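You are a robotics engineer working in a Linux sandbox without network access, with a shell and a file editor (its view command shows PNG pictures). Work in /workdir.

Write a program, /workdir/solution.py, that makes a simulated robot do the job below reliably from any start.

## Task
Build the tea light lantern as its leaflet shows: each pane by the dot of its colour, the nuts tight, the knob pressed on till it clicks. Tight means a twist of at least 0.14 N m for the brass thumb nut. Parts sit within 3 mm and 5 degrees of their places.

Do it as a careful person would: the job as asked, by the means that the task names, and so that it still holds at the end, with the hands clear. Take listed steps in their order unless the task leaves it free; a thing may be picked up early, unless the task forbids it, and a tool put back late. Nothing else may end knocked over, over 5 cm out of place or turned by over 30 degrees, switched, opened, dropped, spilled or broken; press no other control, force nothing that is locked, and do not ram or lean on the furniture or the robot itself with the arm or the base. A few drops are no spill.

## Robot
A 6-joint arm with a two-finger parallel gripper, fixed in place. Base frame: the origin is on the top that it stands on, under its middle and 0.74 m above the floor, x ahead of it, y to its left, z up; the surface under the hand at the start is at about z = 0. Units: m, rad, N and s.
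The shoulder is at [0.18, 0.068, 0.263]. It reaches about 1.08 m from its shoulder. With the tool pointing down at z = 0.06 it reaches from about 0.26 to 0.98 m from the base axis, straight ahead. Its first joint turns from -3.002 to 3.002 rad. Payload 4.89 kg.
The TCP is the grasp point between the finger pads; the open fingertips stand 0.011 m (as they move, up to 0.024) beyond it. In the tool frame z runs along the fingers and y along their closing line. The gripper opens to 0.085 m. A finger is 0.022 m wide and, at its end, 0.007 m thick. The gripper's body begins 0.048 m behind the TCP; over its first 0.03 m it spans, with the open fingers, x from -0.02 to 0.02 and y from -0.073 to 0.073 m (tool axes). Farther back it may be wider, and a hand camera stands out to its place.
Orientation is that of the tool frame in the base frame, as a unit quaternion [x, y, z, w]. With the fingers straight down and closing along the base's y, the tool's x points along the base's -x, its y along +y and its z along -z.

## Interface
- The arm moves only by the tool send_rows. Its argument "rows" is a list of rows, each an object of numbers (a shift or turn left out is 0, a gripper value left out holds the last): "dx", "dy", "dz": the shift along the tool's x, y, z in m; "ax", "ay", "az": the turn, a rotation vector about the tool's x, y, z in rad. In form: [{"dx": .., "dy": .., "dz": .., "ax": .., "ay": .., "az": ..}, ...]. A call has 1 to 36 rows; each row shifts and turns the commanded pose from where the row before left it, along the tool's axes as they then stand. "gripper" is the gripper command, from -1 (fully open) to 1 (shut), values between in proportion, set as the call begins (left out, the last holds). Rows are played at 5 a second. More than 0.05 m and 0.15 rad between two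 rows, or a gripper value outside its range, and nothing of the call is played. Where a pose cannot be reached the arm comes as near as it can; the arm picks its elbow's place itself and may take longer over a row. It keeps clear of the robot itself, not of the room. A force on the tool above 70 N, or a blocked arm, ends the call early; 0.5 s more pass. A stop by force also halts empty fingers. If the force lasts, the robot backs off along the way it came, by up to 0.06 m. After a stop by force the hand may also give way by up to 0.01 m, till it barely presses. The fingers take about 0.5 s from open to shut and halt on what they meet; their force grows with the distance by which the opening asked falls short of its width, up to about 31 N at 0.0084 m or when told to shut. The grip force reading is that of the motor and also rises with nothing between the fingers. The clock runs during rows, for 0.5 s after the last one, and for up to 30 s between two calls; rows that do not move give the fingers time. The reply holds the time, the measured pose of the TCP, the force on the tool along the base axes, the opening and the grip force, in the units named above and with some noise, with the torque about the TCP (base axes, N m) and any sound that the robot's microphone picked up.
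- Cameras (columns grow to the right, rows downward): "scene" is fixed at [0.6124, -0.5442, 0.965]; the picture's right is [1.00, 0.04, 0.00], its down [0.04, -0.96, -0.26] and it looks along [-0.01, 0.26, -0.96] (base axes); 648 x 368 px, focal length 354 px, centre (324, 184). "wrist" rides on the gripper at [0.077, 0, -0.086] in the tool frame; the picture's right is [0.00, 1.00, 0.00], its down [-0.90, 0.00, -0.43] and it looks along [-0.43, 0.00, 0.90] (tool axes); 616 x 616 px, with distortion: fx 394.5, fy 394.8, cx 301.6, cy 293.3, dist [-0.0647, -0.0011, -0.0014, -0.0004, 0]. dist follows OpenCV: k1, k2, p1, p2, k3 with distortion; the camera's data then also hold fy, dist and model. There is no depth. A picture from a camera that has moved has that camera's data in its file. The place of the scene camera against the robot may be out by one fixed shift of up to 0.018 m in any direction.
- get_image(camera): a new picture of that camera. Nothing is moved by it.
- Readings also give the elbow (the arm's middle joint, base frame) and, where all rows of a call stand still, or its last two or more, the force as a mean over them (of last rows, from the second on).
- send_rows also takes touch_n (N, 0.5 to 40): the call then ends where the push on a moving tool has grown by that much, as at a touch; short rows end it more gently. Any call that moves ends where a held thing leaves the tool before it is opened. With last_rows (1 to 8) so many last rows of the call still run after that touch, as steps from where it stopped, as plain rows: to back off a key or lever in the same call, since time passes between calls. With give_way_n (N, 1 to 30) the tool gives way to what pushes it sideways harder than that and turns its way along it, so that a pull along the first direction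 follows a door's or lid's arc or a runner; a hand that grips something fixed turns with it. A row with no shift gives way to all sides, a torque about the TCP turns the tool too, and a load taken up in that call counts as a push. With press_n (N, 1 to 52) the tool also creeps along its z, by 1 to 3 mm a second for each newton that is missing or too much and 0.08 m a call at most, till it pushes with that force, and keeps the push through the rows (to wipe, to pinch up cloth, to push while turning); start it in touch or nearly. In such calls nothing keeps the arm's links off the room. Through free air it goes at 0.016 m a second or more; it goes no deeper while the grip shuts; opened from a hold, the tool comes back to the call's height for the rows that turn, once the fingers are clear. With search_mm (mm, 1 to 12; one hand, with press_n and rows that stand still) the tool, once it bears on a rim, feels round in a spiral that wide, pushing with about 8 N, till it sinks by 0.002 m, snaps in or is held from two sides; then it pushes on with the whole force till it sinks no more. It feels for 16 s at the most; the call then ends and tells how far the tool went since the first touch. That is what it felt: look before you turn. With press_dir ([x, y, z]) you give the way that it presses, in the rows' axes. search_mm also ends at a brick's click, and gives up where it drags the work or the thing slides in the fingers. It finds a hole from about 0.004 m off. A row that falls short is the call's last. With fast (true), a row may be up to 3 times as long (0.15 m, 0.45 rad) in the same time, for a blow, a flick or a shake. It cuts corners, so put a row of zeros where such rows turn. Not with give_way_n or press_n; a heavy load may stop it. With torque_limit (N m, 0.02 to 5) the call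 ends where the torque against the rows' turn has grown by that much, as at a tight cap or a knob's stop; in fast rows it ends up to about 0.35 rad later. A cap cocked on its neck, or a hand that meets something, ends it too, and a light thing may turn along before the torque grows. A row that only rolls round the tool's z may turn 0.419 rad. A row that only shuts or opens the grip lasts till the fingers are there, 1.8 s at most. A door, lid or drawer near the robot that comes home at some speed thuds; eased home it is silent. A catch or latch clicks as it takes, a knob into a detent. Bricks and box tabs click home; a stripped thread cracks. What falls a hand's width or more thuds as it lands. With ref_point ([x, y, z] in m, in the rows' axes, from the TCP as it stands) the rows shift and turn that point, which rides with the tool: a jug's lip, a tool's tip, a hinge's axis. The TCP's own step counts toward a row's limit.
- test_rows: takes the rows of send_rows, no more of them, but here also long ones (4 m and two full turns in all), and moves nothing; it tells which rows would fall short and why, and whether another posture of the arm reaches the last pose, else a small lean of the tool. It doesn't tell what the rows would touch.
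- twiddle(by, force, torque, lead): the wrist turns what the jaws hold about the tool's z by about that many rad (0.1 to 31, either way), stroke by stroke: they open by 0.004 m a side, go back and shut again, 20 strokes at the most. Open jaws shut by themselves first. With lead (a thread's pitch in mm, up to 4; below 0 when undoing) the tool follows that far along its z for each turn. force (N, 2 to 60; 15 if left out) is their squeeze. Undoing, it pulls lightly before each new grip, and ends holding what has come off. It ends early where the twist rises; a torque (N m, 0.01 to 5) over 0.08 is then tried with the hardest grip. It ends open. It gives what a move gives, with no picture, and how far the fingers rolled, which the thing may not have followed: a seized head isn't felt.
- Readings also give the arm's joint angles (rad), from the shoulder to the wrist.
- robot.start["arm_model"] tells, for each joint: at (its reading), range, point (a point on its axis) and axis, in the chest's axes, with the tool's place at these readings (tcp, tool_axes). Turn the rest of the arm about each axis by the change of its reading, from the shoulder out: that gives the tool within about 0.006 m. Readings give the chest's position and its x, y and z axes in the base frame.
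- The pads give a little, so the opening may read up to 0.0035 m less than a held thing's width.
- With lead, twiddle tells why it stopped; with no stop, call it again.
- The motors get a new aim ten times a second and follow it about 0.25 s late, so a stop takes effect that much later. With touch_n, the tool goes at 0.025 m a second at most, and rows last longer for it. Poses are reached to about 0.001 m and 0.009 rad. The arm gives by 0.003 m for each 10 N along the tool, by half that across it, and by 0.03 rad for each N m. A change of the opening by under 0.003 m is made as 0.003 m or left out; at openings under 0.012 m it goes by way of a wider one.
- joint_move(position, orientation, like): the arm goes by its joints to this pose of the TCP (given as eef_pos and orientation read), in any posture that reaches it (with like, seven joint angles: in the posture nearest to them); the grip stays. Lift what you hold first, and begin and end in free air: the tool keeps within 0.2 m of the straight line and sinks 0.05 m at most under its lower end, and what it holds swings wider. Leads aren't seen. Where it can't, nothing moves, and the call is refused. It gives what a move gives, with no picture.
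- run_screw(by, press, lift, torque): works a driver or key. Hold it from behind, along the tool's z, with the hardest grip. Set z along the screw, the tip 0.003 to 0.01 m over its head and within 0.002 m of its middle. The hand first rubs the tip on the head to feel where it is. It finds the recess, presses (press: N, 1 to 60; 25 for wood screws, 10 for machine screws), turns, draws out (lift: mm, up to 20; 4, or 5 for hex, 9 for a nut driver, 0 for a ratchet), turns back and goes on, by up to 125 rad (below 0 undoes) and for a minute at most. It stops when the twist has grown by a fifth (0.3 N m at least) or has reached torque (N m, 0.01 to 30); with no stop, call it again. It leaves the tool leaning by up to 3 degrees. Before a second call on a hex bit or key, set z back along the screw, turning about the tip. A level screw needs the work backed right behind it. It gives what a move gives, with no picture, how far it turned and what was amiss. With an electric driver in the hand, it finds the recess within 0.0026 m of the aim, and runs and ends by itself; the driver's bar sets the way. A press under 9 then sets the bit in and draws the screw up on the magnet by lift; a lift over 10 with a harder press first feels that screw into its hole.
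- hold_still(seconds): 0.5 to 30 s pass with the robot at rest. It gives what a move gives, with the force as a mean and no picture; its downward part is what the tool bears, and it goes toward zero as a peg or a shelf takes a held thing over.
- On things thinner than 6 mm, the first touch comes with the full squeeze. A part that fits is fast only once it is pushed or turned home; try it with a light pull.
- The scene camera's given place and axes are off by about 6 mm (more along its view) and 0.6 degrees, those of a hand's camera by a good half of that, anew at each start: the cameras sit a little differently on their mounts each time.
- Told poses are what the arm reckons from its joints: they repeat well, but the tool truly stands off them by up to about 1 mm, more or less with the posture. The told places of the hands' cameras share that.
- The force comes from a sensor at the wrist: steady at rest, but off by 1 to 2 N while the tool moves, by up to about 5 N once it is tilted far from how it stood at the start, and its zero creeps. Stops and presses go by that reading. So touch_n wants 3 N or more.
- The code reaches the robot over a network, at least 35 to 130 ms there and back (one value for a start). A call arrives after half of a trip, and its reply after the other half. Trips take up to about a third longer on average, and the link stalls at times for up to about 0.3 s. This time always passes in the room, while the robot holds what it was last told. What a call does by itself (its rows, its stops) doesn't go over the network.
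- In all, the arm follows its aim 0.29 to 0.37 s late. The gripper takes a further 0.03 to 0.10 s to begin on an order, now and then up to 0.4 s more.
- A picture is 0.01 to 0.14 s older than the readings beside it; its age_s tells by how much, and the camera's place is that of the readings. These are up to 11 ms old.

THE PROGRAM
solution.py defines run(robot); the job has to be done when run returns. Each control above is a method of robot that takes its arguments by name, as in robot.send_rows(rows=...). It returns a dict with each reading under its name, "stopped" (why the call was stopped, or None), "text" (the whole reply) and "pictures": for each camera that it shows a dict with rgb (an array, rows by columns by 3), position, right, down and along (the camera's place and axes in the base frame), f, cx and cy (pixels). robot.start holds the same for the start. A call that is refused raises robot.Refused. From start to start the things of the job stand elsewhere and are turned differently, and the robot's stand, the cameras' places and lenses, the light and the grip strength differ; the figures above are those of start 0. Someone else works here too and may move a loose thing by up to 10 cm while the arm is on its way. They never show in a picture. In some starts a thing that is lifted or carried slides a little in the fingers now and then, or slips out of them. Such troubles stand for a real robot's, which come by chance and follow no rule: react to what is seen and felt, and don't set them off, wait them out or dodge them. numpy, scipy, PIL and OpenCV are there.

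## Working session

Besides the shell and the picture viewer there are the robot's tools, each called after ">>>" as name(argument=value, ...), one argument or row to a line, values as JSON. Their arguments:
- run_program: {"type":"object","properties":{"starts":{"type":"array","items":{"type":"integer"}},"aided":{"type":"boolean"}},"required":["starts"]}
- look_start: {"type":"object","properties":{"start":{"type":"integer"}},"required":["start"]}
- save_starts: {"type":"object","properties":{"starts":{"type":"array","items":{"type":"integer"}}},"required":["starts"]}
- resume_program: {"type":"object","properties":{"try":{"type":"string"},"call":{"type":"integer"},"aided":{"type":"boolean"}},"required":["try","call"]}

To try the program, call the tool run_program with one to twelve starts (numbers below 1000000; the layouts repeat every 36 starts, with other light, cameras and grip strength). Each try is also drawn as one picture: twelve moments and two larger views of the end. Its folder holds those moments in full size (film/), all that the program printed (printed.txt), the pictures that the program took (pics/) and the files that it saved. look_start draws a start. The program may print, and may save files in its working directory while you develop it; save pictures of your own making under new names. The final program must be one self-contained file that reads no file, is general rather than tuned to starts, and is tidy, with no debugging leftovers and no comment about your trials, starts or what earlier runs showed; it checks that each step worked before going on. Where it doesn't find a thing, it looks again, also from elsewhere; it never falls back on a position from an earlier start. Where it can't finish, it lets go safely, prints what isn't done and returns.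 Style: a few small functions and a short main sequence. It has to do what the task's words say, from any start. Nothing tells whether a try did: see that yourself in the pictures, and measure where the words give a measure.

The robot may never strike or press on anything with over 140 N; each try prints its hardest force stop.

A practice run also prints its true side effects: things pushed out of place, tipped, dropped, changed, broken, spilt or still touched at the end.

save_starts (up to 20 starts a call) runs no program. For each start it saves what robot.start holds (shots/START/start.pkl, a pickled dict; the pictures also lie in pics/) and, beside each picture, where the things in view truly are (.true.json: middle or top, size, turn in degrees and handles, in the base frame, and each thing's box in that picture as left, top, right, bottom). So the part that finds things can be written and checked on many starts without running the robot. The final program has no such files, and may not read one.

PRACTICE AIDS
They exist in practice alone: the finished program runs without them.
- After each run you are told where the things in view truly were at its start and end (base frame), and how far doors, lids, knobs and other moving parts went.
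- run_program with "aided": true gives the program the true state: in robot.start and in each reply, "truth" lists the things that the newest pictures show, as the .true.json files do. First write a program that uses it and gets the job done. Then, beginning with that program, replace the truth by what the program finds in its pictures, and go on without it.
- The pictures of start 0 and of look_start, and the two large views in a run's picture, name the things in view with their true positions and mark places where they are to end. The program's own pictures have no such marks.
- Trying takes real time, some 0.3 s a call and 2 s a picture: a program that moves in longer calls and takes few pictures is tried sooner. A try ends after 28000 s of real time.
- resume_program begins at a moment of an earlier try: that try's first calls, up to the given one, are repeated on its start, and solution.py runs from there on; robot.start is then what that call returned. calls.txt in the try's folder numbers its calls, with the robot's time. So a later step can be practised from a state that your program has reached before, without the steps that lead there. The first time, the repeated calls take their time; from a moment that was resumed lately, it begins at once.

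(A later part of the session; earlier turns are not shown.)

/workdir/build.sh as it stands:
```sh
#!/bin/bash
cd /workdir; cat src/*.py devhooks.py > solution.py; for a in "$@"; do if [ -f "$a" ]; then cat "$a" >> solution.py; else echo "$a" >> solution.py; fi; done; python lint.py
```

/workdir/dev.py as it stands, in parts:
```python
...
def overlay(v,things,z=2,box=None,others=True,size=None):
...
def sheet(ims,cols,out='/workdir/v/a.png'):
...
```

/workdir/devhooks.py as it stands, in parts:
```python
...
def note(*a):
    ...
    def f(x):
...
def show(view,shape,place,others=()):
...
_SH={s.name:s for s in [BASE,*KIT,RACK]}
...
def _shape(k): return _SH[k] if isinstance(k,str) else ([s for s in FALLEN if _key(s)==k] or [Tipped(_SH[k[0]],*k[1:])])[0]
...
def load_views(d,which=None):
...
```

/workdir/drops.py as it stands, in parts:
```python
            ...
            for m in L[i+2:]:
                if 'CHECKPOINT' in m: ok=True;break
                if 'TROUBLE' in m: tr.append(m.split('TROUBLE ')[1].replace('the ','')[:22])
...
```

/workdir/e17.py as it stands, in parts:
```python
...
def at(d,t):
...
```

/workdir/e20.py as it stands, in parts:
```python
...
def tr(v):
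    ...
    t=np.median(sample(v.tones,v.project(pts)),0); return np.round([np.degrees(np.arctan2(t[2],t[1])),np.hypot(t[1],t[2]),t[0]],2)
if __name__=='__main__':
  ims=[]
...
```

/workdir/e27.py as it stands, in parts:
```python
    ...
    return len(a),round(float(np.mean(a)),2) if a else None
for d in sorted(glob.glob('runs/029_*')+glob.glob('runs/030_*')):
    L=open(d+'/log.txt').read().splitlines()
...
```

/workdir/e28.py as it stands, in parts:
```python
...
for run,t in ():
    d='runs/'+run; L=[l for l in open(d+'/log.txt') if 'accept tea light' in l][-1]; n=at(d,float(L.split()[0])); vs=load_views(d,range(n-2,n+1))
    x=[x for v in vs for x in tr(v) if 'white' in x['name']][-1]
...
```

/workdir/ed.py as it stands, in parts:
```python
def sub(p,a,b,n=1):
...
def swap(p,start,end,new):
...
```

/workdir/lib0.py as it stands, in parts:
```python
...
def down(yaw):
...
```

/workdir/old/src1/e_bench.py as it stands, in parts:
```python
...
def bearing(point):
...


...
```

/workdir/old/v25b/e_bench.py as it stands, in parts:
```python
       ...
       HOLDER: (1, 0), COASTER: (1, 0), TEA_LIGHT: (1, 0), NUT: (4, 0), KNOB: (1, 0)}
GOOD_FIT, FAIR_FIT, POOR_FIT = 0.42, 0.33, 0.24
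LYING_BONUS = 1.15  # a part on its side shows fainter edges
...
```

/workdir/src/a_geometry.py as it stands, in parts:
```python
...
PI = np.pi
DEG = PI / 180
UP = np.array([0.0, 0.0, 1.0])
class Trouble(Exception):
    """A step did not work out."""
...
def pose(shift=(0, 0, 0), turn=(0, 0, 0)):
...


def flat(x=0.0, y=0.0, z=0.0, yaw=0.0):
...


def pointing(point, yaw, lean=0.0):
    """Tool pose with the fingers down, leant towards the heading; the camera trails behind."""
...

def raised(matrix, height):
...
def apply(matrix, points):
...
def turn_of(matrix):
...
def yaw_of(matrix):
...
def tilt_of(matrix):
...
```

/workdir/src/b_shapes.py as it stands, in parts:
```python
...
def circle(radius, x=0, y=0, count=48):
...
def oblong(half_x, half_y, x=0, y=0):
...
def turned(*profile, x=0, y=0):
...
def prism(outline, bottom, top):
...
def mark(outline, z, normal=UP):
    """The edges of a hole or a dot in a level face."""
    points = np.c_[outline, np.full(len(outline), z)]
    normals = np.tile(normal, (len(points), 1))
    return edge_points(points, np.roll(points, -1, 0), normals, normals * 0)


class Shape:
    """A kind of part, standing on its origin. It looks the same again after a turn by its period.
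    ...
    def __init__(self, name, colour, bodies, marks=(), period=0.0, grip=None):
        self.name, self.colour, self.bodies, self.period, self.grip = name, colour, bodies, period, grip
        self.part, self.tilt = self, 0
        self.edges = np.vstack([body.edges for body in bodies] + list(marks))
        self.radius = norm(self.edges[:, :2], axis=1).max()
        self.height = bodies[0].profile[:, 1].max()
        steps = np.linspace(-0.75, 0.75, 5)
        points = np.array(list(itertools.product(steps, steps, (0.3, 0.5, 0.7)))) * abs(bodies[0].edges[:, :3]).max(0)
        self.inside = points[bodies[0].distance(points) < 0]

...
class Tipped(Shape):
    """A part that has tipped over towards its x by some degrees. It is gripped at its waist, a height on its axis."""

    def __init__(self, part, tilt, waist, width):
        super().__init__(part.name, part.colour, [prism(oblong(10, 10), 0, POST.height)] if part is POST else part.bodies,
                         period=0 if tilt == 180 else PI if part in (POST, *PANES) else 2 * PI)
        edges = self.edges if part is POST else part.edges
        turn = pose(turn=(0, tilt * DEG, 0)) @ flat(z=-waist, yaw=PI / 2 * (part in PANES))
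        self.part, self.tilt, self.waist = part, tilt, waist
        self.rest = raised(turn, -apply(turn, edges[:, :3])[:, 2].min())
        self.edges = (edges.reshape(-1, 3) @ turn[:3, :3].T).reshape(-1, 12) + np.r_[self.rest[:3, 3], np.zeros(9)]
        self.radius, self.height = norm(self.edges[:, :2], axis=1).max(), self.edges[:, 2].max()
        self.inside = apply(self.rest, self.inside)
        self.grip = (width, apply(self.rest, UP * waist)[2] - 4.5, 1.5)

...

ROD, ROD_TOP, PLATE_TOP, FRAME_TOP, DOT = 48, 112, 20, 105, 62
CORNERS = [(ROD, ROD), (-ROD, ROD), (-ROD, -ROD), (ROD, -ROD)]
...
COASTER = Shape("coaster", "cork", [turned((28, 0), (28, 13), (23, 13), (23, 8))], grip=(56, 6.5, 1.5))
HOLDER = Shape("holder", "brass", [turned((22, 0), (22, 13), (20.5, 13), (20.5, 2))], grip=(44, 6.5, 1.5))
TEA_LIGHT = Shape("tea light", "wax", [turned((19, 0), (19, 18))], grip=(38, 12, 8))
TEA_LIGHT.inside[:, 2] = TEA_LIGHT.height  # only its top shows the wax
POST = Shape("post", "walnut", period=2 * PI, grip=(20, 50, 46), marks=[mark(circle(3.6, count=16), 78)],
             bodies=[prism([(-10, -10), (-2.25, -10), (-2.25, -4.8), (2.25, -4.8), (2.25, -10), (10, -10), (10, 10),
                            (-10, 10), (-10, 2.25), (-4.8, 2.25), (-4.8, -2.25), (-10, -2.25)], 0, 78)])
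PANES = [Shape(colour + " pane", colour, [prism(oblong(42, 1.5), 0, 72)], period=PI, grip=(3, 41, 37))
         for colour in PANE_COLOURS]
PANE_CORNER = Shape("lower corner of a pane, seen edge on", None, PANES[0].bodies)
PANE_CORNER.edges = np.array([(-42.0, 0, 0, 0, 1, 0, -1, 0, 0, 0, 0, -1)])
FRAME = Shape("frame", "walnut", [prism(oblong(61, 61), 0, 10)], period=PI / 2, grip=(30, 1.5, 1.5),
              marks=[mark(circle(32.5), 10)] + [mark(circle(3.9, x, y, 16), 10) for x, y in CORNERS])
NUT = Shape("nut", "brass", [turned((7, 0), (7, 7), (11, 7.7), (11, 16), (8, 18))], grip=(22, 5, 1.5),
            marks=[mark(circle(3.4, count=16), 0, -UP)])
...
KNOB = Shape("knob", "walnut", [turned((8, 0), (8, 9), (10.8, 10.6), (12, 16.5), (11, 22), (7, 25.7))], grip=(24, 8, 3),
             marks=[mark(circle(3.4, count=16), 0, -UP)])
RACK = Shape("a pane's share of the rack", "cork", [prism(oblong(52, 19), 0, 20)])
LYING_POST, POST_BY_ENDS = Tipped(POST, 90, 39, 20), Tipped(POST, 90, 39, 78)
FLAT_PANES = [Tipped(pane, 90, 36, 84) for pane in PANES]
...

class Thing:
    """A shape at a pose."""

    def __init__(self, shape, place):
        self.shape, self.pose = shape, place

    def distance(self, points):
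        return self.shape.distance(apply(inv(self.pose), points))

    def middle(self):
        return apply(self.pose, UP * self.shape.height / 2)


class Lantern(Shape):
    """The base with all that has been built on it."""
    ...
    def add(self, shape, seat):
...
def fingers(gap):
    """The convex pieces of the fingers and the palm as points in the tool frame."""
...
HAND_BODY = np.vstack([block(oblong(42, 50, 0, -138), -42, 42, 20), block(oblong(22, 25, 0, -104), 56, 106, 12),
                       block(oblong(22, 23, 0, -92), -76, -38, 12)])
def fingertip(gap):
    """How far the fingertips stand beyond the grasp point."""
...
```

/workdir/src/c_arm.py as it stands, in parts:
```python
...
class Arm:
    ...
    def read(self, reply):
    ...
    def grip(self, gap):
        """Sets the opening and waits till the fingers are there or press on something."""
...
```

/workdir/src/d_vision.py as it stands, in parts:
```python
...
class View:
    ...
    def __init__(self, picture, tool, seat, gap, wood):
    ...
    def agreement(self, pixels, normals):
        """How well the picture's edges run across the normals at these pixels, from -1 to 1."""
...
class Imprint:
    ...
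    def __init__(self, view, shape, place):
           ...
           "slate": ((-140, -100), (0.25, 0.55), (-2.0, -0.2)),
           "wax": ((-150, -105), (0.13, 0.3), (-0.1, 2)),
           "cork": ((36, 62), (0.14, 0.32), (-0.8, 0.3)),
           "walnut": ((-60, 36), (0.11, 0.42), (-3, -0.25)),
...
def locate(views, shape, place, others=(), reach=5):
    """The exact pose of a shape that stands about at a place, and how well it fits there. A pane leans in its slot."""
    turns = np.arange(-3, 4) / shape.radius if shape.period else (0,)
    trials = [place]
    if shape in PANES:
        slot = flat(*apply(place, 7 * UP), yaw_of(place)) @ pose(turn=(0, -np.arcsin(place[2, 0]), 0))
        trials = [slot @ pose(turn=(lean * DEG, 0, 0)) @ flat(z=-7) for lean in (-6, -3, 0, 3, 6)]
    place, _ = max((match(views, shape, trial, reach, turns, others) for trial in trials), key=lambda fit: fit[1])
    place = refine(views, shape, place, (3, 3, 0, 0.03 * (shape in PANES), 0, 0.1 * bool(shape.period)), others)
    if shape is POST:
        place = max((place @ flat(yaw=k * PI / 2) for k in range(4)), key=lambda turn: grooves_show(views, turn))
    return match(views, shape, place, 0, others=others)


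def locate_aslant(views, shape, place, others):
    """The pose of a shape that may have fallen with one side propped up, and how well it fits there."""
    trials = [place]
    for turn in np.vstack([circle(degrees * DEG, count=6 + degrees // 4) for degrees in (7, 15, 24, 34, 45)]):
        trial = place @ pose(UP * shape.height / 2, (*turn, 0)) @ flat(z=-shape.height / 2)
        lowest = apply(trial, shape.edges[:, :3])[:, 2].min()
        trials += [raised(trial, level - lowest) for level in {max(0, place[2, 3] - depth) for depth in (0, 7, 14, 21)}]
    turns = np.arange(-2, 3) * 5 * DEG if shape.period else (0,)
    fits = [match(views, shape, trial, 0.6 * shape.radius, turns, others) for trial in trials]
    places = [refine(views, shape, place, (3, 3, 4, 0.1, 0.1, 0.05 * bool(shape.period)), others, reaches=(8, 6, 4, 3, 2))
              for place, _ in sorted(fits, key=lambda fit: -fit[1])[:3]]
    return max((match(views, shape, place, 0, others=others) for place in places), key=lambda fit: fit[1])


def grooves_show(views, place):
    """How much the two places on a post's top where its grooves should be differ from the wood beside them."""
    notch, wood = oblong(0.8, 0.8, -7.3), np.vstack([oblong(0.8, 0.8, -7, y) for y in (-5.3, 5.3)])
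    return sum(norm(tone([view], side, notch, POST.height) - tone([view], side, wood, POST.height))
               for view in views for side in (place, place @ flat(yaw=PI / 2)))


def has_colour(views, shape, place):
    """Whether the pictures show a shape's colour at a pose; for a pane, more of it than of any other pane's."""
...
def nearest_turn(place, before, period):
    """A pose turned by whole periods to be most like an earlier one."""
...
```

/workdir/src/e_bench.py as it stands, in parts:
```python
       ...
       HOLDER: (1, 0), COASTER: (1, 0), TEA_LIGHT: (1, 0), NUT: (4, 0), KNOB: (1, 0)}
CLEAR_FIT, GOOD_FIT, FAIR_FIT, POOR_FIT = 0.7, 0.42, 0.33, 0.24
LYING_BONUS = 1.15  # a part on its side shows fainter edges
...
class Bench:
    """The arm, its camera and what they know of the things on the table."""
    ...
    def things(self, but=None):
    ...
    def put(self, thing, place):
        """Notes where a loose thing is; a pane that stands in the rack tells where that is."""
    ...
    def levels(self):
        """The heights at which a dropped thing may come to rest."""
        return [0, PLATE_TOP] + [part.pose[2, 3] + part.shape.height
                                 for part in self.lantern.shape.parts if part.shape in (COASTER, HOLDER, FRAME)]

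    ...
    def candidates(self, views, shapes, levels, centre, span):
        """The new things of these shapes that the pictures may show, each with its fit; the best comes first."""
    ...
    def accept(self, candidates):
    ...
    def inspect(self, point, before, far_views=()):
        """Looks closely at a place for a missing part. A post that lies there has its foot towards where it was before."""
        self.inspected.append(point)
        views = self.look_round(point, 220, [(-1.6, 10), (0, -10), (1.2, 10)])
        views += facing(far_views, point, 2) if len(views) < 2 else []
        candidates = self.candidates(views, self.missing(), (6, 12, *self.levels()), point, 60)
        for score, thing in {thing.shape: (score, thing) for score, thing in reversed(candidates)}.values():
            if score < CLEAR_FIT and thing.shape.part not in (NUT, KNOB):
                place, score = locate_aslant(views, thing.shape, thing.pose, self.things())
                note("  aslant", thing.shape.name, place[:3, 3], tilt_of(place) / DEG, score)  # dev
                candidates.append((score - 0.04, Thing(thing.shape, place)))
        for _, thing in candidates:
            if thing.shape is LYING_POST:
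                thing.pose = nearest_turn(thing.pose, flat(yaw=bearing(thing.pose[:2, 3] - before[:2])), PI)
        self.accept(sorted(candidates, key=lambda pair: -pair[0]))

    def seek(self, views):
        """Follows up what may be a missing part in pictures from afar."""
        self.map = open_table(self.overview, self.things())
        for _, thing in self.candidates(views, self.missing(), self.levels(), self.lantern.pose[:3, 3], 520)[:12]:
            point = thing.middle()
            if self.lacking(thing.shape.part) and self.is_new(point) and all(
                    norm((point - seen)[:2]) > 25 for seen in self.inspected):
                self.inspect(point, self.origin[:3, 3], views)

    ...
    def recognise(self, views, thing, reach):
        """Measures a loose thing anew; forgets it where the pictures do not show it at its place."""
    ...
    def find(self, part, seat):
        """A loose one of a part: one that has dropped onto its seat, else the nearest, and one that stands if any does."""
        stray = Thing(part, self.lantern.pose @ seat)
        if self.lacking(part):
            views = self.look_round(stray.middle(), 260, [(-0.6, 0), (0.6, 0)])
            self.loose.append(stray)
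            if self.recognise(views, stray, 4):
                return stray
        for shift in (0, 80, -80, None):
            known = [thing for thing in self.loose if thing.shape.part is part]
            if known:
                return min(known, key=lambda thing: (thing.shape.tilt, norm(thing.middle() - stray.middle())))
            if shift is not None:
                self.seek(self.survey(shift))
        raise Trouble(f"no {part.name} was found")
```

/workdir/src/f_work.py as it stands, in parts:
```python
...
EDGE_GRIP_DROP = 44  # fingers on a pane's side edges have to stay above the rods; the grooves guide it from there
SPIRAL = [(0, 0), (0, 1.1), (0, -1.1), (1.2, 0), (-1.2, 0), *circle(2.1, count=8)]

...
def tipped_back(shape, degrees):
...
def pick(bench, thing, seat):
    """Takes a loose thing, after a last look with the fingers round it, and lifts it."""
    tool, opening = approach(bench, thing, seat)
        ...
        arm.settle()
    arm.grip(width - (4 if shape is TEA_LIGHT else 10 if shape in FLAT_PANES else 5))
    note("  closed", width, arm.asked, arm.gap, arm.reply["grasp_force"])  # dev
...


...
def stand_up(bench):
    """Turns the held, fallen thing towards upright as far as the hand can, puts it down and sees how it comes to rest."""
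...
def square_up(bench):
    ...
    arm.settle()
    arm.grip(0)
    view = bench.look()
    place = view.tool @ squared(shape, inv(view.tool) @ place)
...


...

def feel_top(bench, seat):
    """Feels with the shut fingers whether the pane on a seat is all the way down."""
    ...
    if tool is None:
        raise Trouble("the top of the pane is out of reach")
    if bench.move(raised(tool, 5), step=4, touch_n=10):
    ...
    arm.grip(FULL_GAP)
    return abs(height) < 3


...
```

View /workdir/v/a.png

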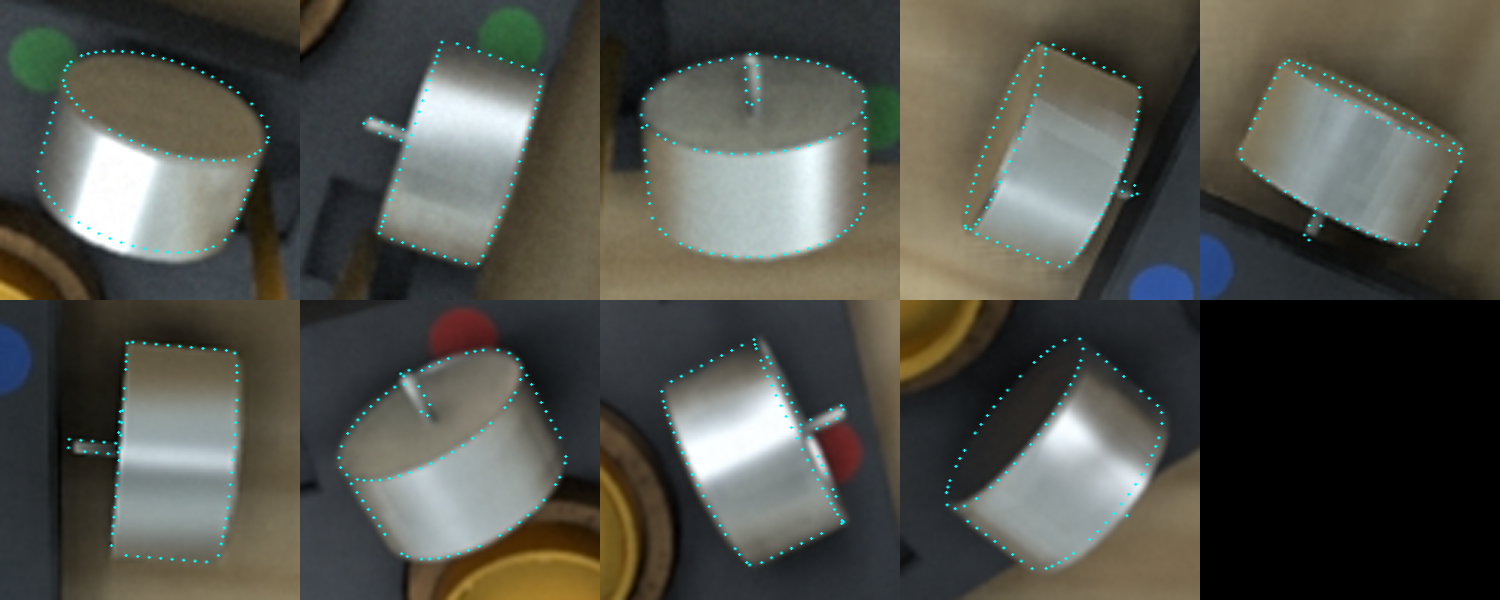

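```bash
cd /workdir && mkdir -p old/v30 && cp src/* old/v30/ && cat ed.py && python - <<'E'
from ed import *
B='src/b_shapes.py'; D='src/d_vision.py'; Ee='src/e_bench.py'; F='src/f_work.py'; G='src/g_main.py'
sub(B,'''    """The edges of a hole or a dot in a level face."""
    points = np.c_[outline, np.full(len(outline), z)]
    normals = np.tile(normal, (len(points), 1))
''','''    """The edges of a hole or a dot in a level face; they show towards the normal."""
    points = np.c_[outline, np.full(len(outline), z)]
    normals = np.broadcast_to(normal, points.shape)
''')
sub(B,'''    def __init__(self, part, tilt, waist, width):
        super().__init__(part.name, part.colour, [prism(oblong(10, 10), 0, POST.height)] if part is POST else part.bodies,
                         period=0 if tilt == 180 else PI if part in (POST, *PANES) else 2 * PI)
''','''    def __init__(self, part, tilt, waist, width, colour=None):
        bodies = [prism(oblong(10, 10), 0, POST.height)] if part is POST else part.bodies
        super().__init__(part.name, colour or part.colour, bodies,
                         period=0 if tilt == 180 else PI if part in (POST, *PANES) else 2 * PI)
''')
sub(B,'''ROD, ROD_TOP, PLATE_TOP''','''def detail(body, edges):
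    """Some edges that are looked for on their own, with the body that may hide them."""
    shape = Shape("detail", None, [body])
    shape.edges = edges
    return shape


ROD, ROD_TOP, PLATE_TOP''')
sub(B,'''[turned((19, 0), (19, 18))], grip=(38, 12, 8))''','''[turned((19, 0), (19, 20)), turned((1, 20), (1, 28))], grip=(38, 12, 8))''')
sub(B,'''PANE_CORNER = Shape("lower corner of a pane, seen edge on", None, PANES[0].bodies)
PANE_CORNER.edges = np.array([(-42.0, 0, 0, 0, 1, 0, -1, 0, 0, 0, 0, -1)])
''','')
swap(B,'LYING_POST, POST_BY_ENDS =','class Thing:','''
# A pane's lower corner, seen edge on; and what tells a cup's top from its bottom: the foot of its wall, or its wick.
PANE_CORNER = detail(PANES[0].bodies[0], np.array([(-42.0, 0, 0, 0, 1, 0, -1, 0, 0, 0, 0, -1)]))
INWARDS = np.c_[-circle(1), np.zeros(48)]
TOPS = {COASTER: detail(turned((28, 0), (28, 8.5)), mark(circle(23), 8.5, INWARDS)),
        HOLDER: detail(turned((22, 0), (22, 2)), mark(circle(20.5), 2, INWARDS)),
        TEA_LIGHT: detail(TEA_LIGHT.bodies[0], TEA_LIGHT.bodies[1].edges)}

LYING_POST, POST_BY_ENDS = Tipped(POST, 90, 39, 20), Tipped(POST, 90, 39, 78)
FLAT_PANES = [Tipped(pane, 90, 36, 84, pane.colour.replace("blue", "deep blue")) for pane in PANES]
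FALLEN = [LYING_POST, *FLAT_PANES, *[Tipped(NUT, tilt, 12, 22) for tilt in (70, 90, 180)],
          *[Tipped(KNOB, tilt, 16.5, 24) for tilt in (73, 80, 87, 180)],
          *[Tipped(cup, tilt, 6.5, cup.grip[0]) for cup in (COASTER, HOLDER) for tilt in (90, 180)],
          *[Tipped(TEA_LIGHT, tilt, 10, 38, "tin") for tilt in (90, 156)]]


''')
sub(D,'''           "wax": ((-150, -105), (0.13, 0.3), (-0.1, 2)),
''','''           "wax": ((-150, -105), (0.13, 0.255), (-0.1, 2)),
           "tin": ((-140, -105), (0.255, 0.4), (-0.25, 2)),
''')
sub(D,'''def grooves_show(''','''def right_way_up(views, thing, others):
    """A cup fills its place either way up; gives it the way that the pictures show. A tea light's wax tells by itself."""
    def evidence(place):
        edges = [(view, *view.edges(TOPS[part], place, others)) for view in views]
        return sum((view.agreement(*view.normals(apply(place, points), directions @ place[:3, :3].T)) - 0.3).sum()
                   for view, points, directions in edges)

    part = thing.shape.part
    if part not in TOPS or part is TEA_LIGHT and thing.shape.tilt != 90:
        return thing
    place = thing.pose @ thing.shape.rest
    place = max(place, place @ pose(UP * part.height, (PI, 0, 0)), key=evidence)
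    shape = min((shape for shape in [part, *FALLEN] if shape.part is part),
                key=lambda shape: abs(shape.tilt * DEG - tilt_of(place)))
    return Thing(shape, min((place @ flat(yaw=k * DEG) @ inv(shape.rest) for k in range(360)), key=tilt_of))


def grooves_show(''')
sub(B,"self.part, self.tilt = self, 0","self.part, self.tilt, self.rest = self, 0, flat()")
swap(Ee,'''        for score, thing in {thing.shape''','''    def seek(''','''        for thing in {thing.shape: thing for _, thing in reversed(candidates)}.values():
            if thing.shape.part not in (NUT, KNOB):
                place, score = locate_aslant(views, thing.shape, thing.pose, self.things())
                note("  aslant", thing.shape.name, thing.shape.tilt, place[:3, 3], tilt_of(place) / DEG, score)  # dev
                candidates.append((score - 0.04, Thing(thing.shape, place)))
        for _, thing in candidates:
            if thing.shape is LYING_POST:
                thing.pose = nearest_turn(thing.pose, flat(yaw=bearing(thing.pose[:2, 3] - before[:2])), PI)
        self.accept((score, right_way_up(views, thing, self.things()))
                    for score, thing in sorted(candidates, key=lambda pair: -pair[0]))

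''')
sub(Ee,"CLEAR_FIT, GOOD_FIT, FAIR_FIT, POOR_FIT = 0.7, 0.42","GOOD_FIT, FAIR_FIT, POOR_FIT = 0.42")
sub(F,"4 if shape is TEA_LIGHT else","4 if shape.part is TEA_LIGHT else")
swap(F,"def feel_top(","    arm.grip(0)\n    tool = next(",'''def feel_top(bench, shape, seat):
    """Feels with the shut fingers whether the pane or cup on a seat is all the way down."""
    arm = bench.arm
    top = bench.lantern.pose @ raised(seat, FEELING_HEIGHTS[shape])
    tools = sorted((top @ flat(yaw=yaw) @ pointing((0, 3.5, fingertip(0)), 0)
                    for yaw in np.arange(0, 2 * PI, shape.period or PI / 2)),
                   key=lambda tool: norm(turn_of(inv(arm.aim) @ tool)))
''')
sub(F,'raise Trouble("the top of the pane is out of reach")','raise Trouble(f"the top of the {shape.name} is out of reach")')
sub(F,"return abs(height) < 3","return -3 < height < 1.6")
sub(F,"SPIRAL = [","FEELING_HEIGHTS = {COASTER: 8.5, HOLDER: 2, **{pane: pane.height for pane in PANES}}\nSPIRAL = [")
sub(G,'''    if shape in PANES:
        done = feel_top(bench, seat)
''','''    if shape in FEELING_HEIGHTS and not feel_top(bench, shape, seat):
        raise Trouble(f"the {shape.name} does not sit right")
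''')
E
cat > e29.py <<'E'
from e20 import *
import dev
def state(path):
    d=pickle.load(open(path,'rb')); b=Bench.__new__(Bench); b.loose=[]; b.map=None; b.inspected=[]; b.lantern=Thing(Lantern(),d['base'])
    b.racks={dev._SH[n]:Thing(RACK,p) for n,p in d['racks']}
    for n,p in d['loose']: b.put(Thing(dev._shape(n),p),p)
    for n,p in d['built']: b.lantern.shape.add(dev._SH[n],p)
    return b
if __name__=='__main__':
 for d in sorted(glob.glob('runs/029_*')+glob.glob('runs/030_*')):
  L=open(d+'/log.txt').read().splitlines(); cp=0; seen=set()
  for i,l in enumerate(L):
    if 'CHECKPOINT' in l: cp=int(l.split()[2])
    if (' accept ' in l or 'aslant' in l) and float(l.split()[0])>60 and cp<3 and cp not in seen and ('coaster','holder','tea light')[cp] in l:
        seen.add(cp); key,sh=(('coaster',COASTER),('holder',HOLDER),('white',TEA_LIGHT))[cp]
        n=at(d,float(l.split()[0])); vs=load_views(d,range(n-2,n+1))
        xs=[x for v in vs for x in tr(v) if key in x['name']]
        if not xs or not os.path.exists(d+'/cp_%02d.pkl'%cp): continue
        x=xs[-1]; pt=np.array(x['centre'])*1000
        b=state(d+'/cp_%02d.pkl'%cp); b.loose=[t for t in b.loose if t.shape is not sh]; b.look_round=lambda *a:vs
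        t0=time.time(); b.inspect(pt+(5,-3,0),pt); f=[t for t in b.loose if t.shape.part is sh]
        if f:
            P=f[0].pose@f[0].shape.rest
            print(d[5:],key,x['tilt'],pt,'->',f[0].shape.tilt,round(tilt_of(P)/DEG),(apply(P,UP*(14 if key=='white' else 6.5))-pt).round(1),round(time.time()-t0))
        else: print(d[5:],key,x['tilt'],pt,'NONE')
E
python e29.py
```

```text
def sub(p,a,b,n=1):
    s=open(p).read(); assert s.count(a)>=1,(p,a); open(p,'w').write(s.replace(a,b) if n==0 else s.replace(a,b,n))
def swap(p,start,end,new):
    s=open(p).read(); i=s.index(start); j=s.index(end,i) if end else len(s); open(p,'w').write(s[:i]+new+s[j:])
029_start1 coaster 0 [ 306. -205.    7.] -> 0 0 [-0.1 -0.4 -0.5] 7
029_start1 holder 0 [ 353. -306.    7.] -> 0 0 [-0.1 -0.7 -0.5] 6
029_start1 white 0 [ 541. -179.   14.] -> 0 0 [ 0.6 -0.3  0. ] 2
029_start10 holder 0 [ 272. -149.    7.] -> 0 0 [-0.  -0.5 -0.5] 11
029_start10 white 0 [ 578. -127.   14.] -> 0 0 [ 0.7 -0.3  0. ] 2
029_start14 coaster 0 [  33. -418.    7.] -> 0 0 [ 0.1  0.8 -0.5] 7
029_start20 coaster 0 [ 491. -284.   28.] -> 0 0 [-1.1  0.5 -1.5] 12
029_start23 coaster 0 [ 448. -444.    7.] -> 0 0 [-0.8  1.  -0.5] 7
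029_start23 white 44 [ 664. -242.   44.] -> 0 14 [  0.4  -3.2 -14.2] 4
029_start28 holder 0 [ 526. -449.    7.] -> 0 0 [-0.5 -0.5 -0.5] 12
030_start13 coaster 0 [ 510. -390.   28.] -> 0 0 [-0.1  0.  -1.5] 11
030_start13 holder 13 [ 528. -361.   32.] -> 0 12 [ 0.2 -0.1  0.5] 27
030_start13 white 0 [ 692. -348.   14.] -> 0 0 [-0.1 -0.   0. ] 1
030_start17 coaster 0 [ 532. -253.   28.] -> 0 0 [-0.6 -0.6 -1.5] 11
030_start17 holder 0 [ 539. -239.   37.] -> 0 0 [-0.5  0.3 -0.5] 32
030_start17 white 40 [ 546. -217.   43.] -> 0 40 [-0.6  0.1  0.9] 4
030_start19 coaster 180 [ 459. -313.   28.] -> 180 180 [ 0.3  0.5 -1.5] 12
030_start19 holder 0 [ 494. -333.   37.] -> 0 1 [-0.3  0.5 -0.1] 31
030_start24 coaster 0 [ 586. -358.   28.] -> 0 0 [ 0.8 -0.1 -1.5] 12
030_start24 holder 0 [ 615. -419.   36.] -> 0 0 [0.  0.4 0.5] 31
030_start24 white 90 [ 660. -385.   40.] -> 90 90 [ 0.6 -0.  -1. ] 39
030_start27 coaster 0 [ 661. -399.   28.] -> 0 0 [ 1.1  0.5 -1.5] 12
030_start27 holder 0 [ 621. -415.   33.] -> 0 0 [0.8 0.6 3.5] 27
030_start27 white 16 [ 644. -377.   40.] -> 0 16 [1.5 0.7 0.2] 4
030_start3 coaster 0 [ 567. -248.   28.] -> 0 0 [-0.5  0.4 -1.5] 12
030_start3 holder 12 [ 520. -246.   32.] -> 0 10 [-0.3  0.2 -0.3] 31
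030_start31 coaster 0 [ 810. -343.    7.] -> 0 0 [-0.5 -0.8 -0.5] 23
030_start31 holder 0 [ 574. -304.   36.] -> 0 0 [-0.8  0.1  0.5] 33
030_start31 white 90 [ 584. -269.   40.] -> 90 90 [ 0.2  0.2 -1. ] 38
030_start9 coaster 180 [322. 675.  28.] -> 180 180 [-0.4 -0.3 -0.2] 14
030_start9 holder 0 [279. 693.  28.] -> 0 0 [ 0.4 -0.3 -1.5] 50
030_start9 white 90 [250. 659.  19.] -> 90 90 [-0.2 -0.   0. ] 20
```

```bash
cd /workdir && cat > e30.py <<'E'
from e29 import *
dev.note=lambda *a:print('   ',*[np.round(x,2) if isinstance(x,(np.ndarray,float)) else x for x in a])
ims=[]
for run,t,cp,key,sh in (('029_start23',335,2,'white',TEA_LIGHT),('030_start3',400,2,'white',TEA_LIGHT),('030_start27',220,1,'holder',HOLDER)):
    d='runs/'+run; L=[l for l in open(d+'/log.txt') if ('aslant' in l or 'accept' in l) and abs(float(l.split()[0])-t)<25]
    n=at(d,float(L[0].split()[0])); vs=load_views(d,range(n-2,n+1))
    x=[x for v in load_views(d,range(n-4,n+2)) for x in tr(v) if key in x['name']][-1]; pt=np.array(x['centre'])*1000
    b=state(d+'/cp_%02d.pkl'%cp); b.loose=[t for t in b.loose if t.shape is not sh]; b.look_round=lambda *a:vs
    print(run,pt,x['tilt']); b.inspect(pt+(5,-3,0),pt); f=[t for t in b.loose if t.shape.part is sh]
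    for v in vs: ims.append(overlay(v,f,box=Thing(sh,flat(*(pt-UP*10))),size=330))
sheet(ims,3)
E
python e30.py
```

```text
029_start23 [ 664. -242.   44.] 44
    candidates tea light t0 [ 665. -244.   12.] 0.42; tea light t0 [ 665. -244.   20.] 0.39; tea light t0 [ 661. -244.   30.] 0.38;
      aslant tea light 0 [ 665.1  -248.48   16.24] 13.96 0.48
    accept tea light 0 [ 665.1  -248.48   16.24] 0.83 0.44Traceback (most recent call last):
  File "/workdir/e30.py", line 6, in <module>
    n=at(d,float(L[0].split()[0])); vs=load_views(d,range(n-2,n+1))
                 ~^^^
IndexError: list index out of range
```

View /workdir/v/a.png

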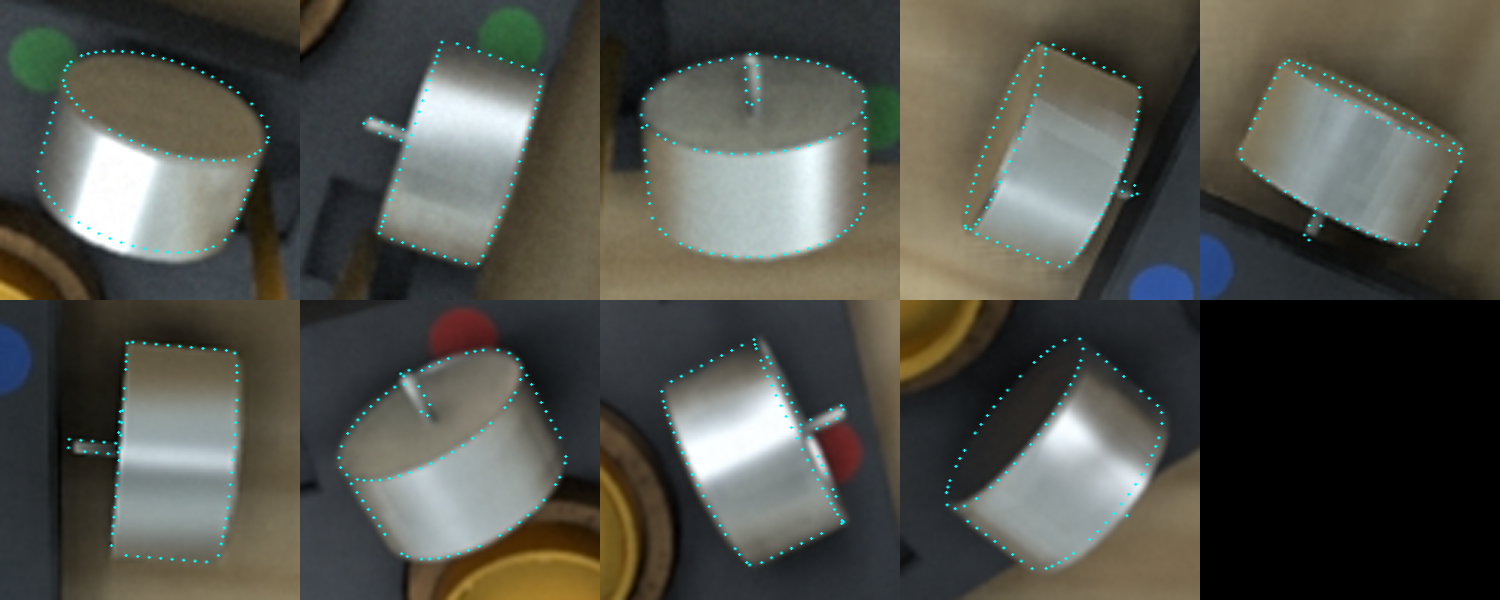

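```bash
cd /workdir && python - <<'E'
from ed import *
D='src/d_vision.py'
sub(D,"trials += [raised(trial, level - lowest) for level in {max(0, place[2, 3] - depth) for depth in (0, 7, 14, 21)}]",
      "trials += [raised(trial, level - lowest) for level in {max(0, place[2, 3] + rise) for rise in range(-21, 15, 7)}]")
sub('src/e_bench.py','''        return [0, PLATE_TOP] + [part.pose[2, 3] + part.shape.height
                                 for part in self.lantern.shape.parts if part.shape in (COASTER, HOLDER, FRAME)]''',
'''        tops = {COASTER: (8.5, 13), HOLDER: (2, 13), FRAME: (10,)}
        return [0, PLATE_TOP] + [part.pose[2, 3] + z for part in self.lantern.shape.parts for z in tops.get(part.shape, ())]''')
s=open('e30.py').read()
s=s.replace("if ('aslant' in l or 'accept' in l) and abs(float(l.split()[0])-t)<25]","if ('candidates' in l) and abs(float(l.split()[0])-t)<4]")
s=s.replace("335,2","TT0,2").replace("400,2","TT1,2")
open('e30.py','w').write(s)
E
awk '$1>=310 && $1<=345' runs/029_start23/log.txt | grep -E "cand|accept|aslant" | cut -c1-150;  awk '$1>=370 && $1<=420' runs/030_start3/log.txt | cut -c1-190
```

```text
 322 candidates tea light t0 [ 662. -243.   20.] 0.50;
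 335 candidates tea light t0 [ 665. -244.   20.] 0.46; tea light t0 [ 665. -245.   12.] 0.43;
 335 accept tea light 0 [664.9 -243.7 20.0] 0.00 0.46
 373 drop at [546.9 -247.0 139.8] [6.66 27.8 140.0]
 374 TROUBLE DROPPED tea light
 383   see cowl [0.44 -0.48 0.00] [0.00 0.00 0.00] 0.66 0.97
 383 candidates tea light t0 [ 507. -185.    0.] 0.44;
 396 candidates
 403   see tea light [1.17 3.59 0.00] [0.00 0.00 0.00] 0.66 0.00
 403 grasp tea light 0 [559.6 -268.4 62.0] posture [-0.73 0.34 359.1] lean 0.00 way 3 opening 56 hold x -0.00
 410   see tea light [-0.18 0.77 0.00] [0.00 0.00 0.00] 0.61 0.00
 418   see tea light [0.94 2.98 0.00] [0.00 0.00 0.00] 0.56 0.00
 418 TROUBLE the tea light has gone from its place
```

```bash
cd /workdir && python - <<'E'
from ed import *
sub('src/e_bench.py','''            self.loose.append(stray)
            if self.recognise(views, stray, 4):
                return stray
''','''            if has_colour(views, part, stray.pose):
                self.loose.append(stray)
                self.recognise(views, stray, 4)
''')
s=open('e30.py').read().replace('TT0','335').replace('TT1','396'); open('e30.py','w').write(s)
E
python e30.py
```

```text
029_start23 [ 664. -242.   44.] 44
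    candidates tea light t0 [ 660. -244.   28.] 0.45; tea light t0 [ 660. -244.   26.] 0.43; tea light t0 [ 665. -244.   12.] 0.42; tea light t0 [ 665. -244.   20.] 0.39; tea light t0 [ 661. -244.   30.] 0.38;
      aslant tea light 0 [ 656.29 -247.46   33.29] 44.11 0.73
    accept tea light 0 [ 656.29 -247.46   33.29] -9.26 0.69
030_start3 [ 515. -190.   15.] 147
    candidates tea light t156 [ 513. -189.    0.] 0.71; tea light t156 [ 509. -190.    6.] 0.54; tea light t156 [ 513. -186.   12.] 0.41; tea light t156 [ 512. -185.   20.] 0.36;
      aslant tea light 156 [ 514.01 -192.98    1.15] 12.54 0.82
    accept tea light 156 [ 514.01 -192.98    1.15] -15.03 0.78
030_start27 [ 621. -415.   33.] 0
    candidates holder t0 [ 623. -413.   26.] 0.77; holder t180 [ 622. -415.   26.] 0.76; holder t0 [ 622. -414.   30.] 0.75; holder t180 [ 622. -414.   30.] 0.73; holder t90 [ 626. -412.   12.] 0.36; holder t90 [ 622. -415.   20.] 0.36; holder t90 [ 618. -418.   30.] 0.29;
      aslant holder 90 [ 613.96 -423.11   10.19] 57.1 0.64
      aslant holder 180 [ 622.01 -414.85   26.71] 1.0 0.76
      aslant holder 0 [ 622.23 -413.66   25.41] 3.53 0.77
    accept holder 0 [ 622.75 -413.37   25.5 ] 0.0 0.77
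```

View /workdir/v/a.png

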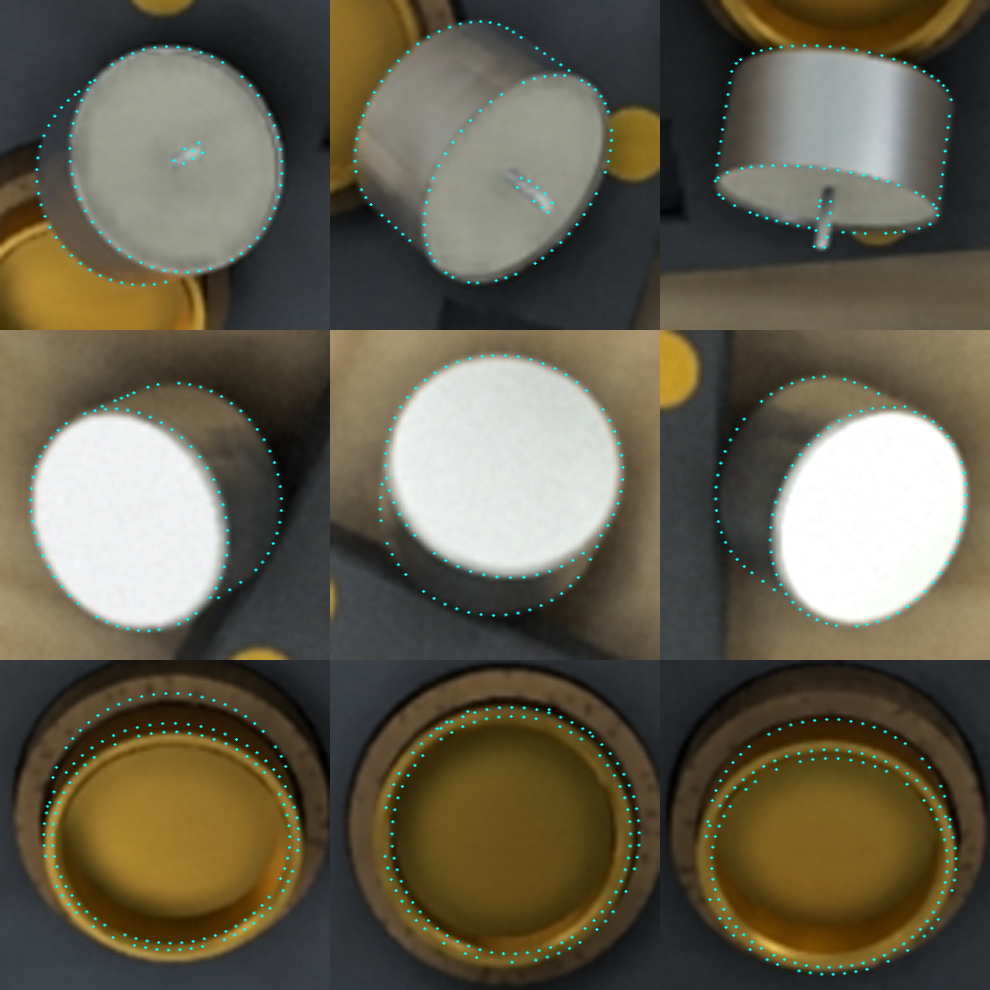

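```bash
cd /workdir && python - <<'E'
from ed import *
D='src/d_vision.py'
swap(D,'def right_way_up(','    shape = min((shape for','''def right_way_up(views, thing, others):
    """A cup fills its place either way up; gives it the way that the pictures show."""
    def evidence(place):
        edges = [(view, *view.edges(TOPS[part], place, others)) for view in views]
        return sum((view.agreement(*view.normals(apply(place, points), directions @ place[:3, :3].T)) - 0.3).sum()
                   for view, points, directions in edges)

    part, place = thing.shape.part, thing.pose @ thing.shape.rest
    if part not in TOPS:
        return thing
    upwards, downwards = sorted((place, place @ pose(UP * part.height, (PI, 0, 0))), key=tilt_of)
    if part is TEA_LIGHT and tilt_of(upwards) < 60 * DEG:
        place = upwards if has_colour(views, part, upwards) else downwards
    else:
        place = max(upwards, downwards, key=evidence)
''')
sub(D,'"tin": ((-140, -105), (0.255, 0.4)','"tin": ((-140, -105), (0.23, 0.4)')
E
cat > x_flip.py <<'E'


_fit = fit_part
_done = []
_overturns = overturns
FLIP = [None]


def overturns(shape, hold):
    if not FLIP[0]:
        yield from _overturns(shape, hold)
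        return
    for degrees, yaw in itertools.product(FLIP[0], yaw_of(inv(hold)) + np.array((0, PI))):
        after = tipped_back(shape, degrees)
        new_hold = hold @ flat(yaw=yaw) @ shape.rest @ inv(after.rest)
        palm = apply(inv(new_hold), HAND_BODY)
        tips = apply(inv(new_hold), np.vstack(fingers(round(shape.grip[0]))))
        if palm[:, 2].min() > 4 and tips[:, 2].min() > -1.5 and tilt_of(new_hold) > PI - 66 * DEG:
            yield after, new_hold


def fit_part(bench, shape, seat, entry):
    if shape in TOPS and shape not in _done:
        _done.append(shape)
        thing = bench.find(shape, seat)
        fake = Tipped(Shape(shape.name, shape.colour, shape.bodies[:1]), 180, shape.height / 2, shape.grip[0])
        fake.part = shape
        thing.shape = fake
        FLIP[0] = (124,) if shape is TEA_LIGHT else (112,)
        try:
            pick(bench, thing, None)
            note("FLIPPING", shape.name)
            stand_up(bench)
        finally:
            FLIP[0] = None
        note("FLIPPED", shape.name)
    _fit(bench, shape, seat, entry)
E
./build.sh x_flip.py DEV_BY=1 DEV_MOST=10 DEV_STOP=3
```

```text
unused []
```

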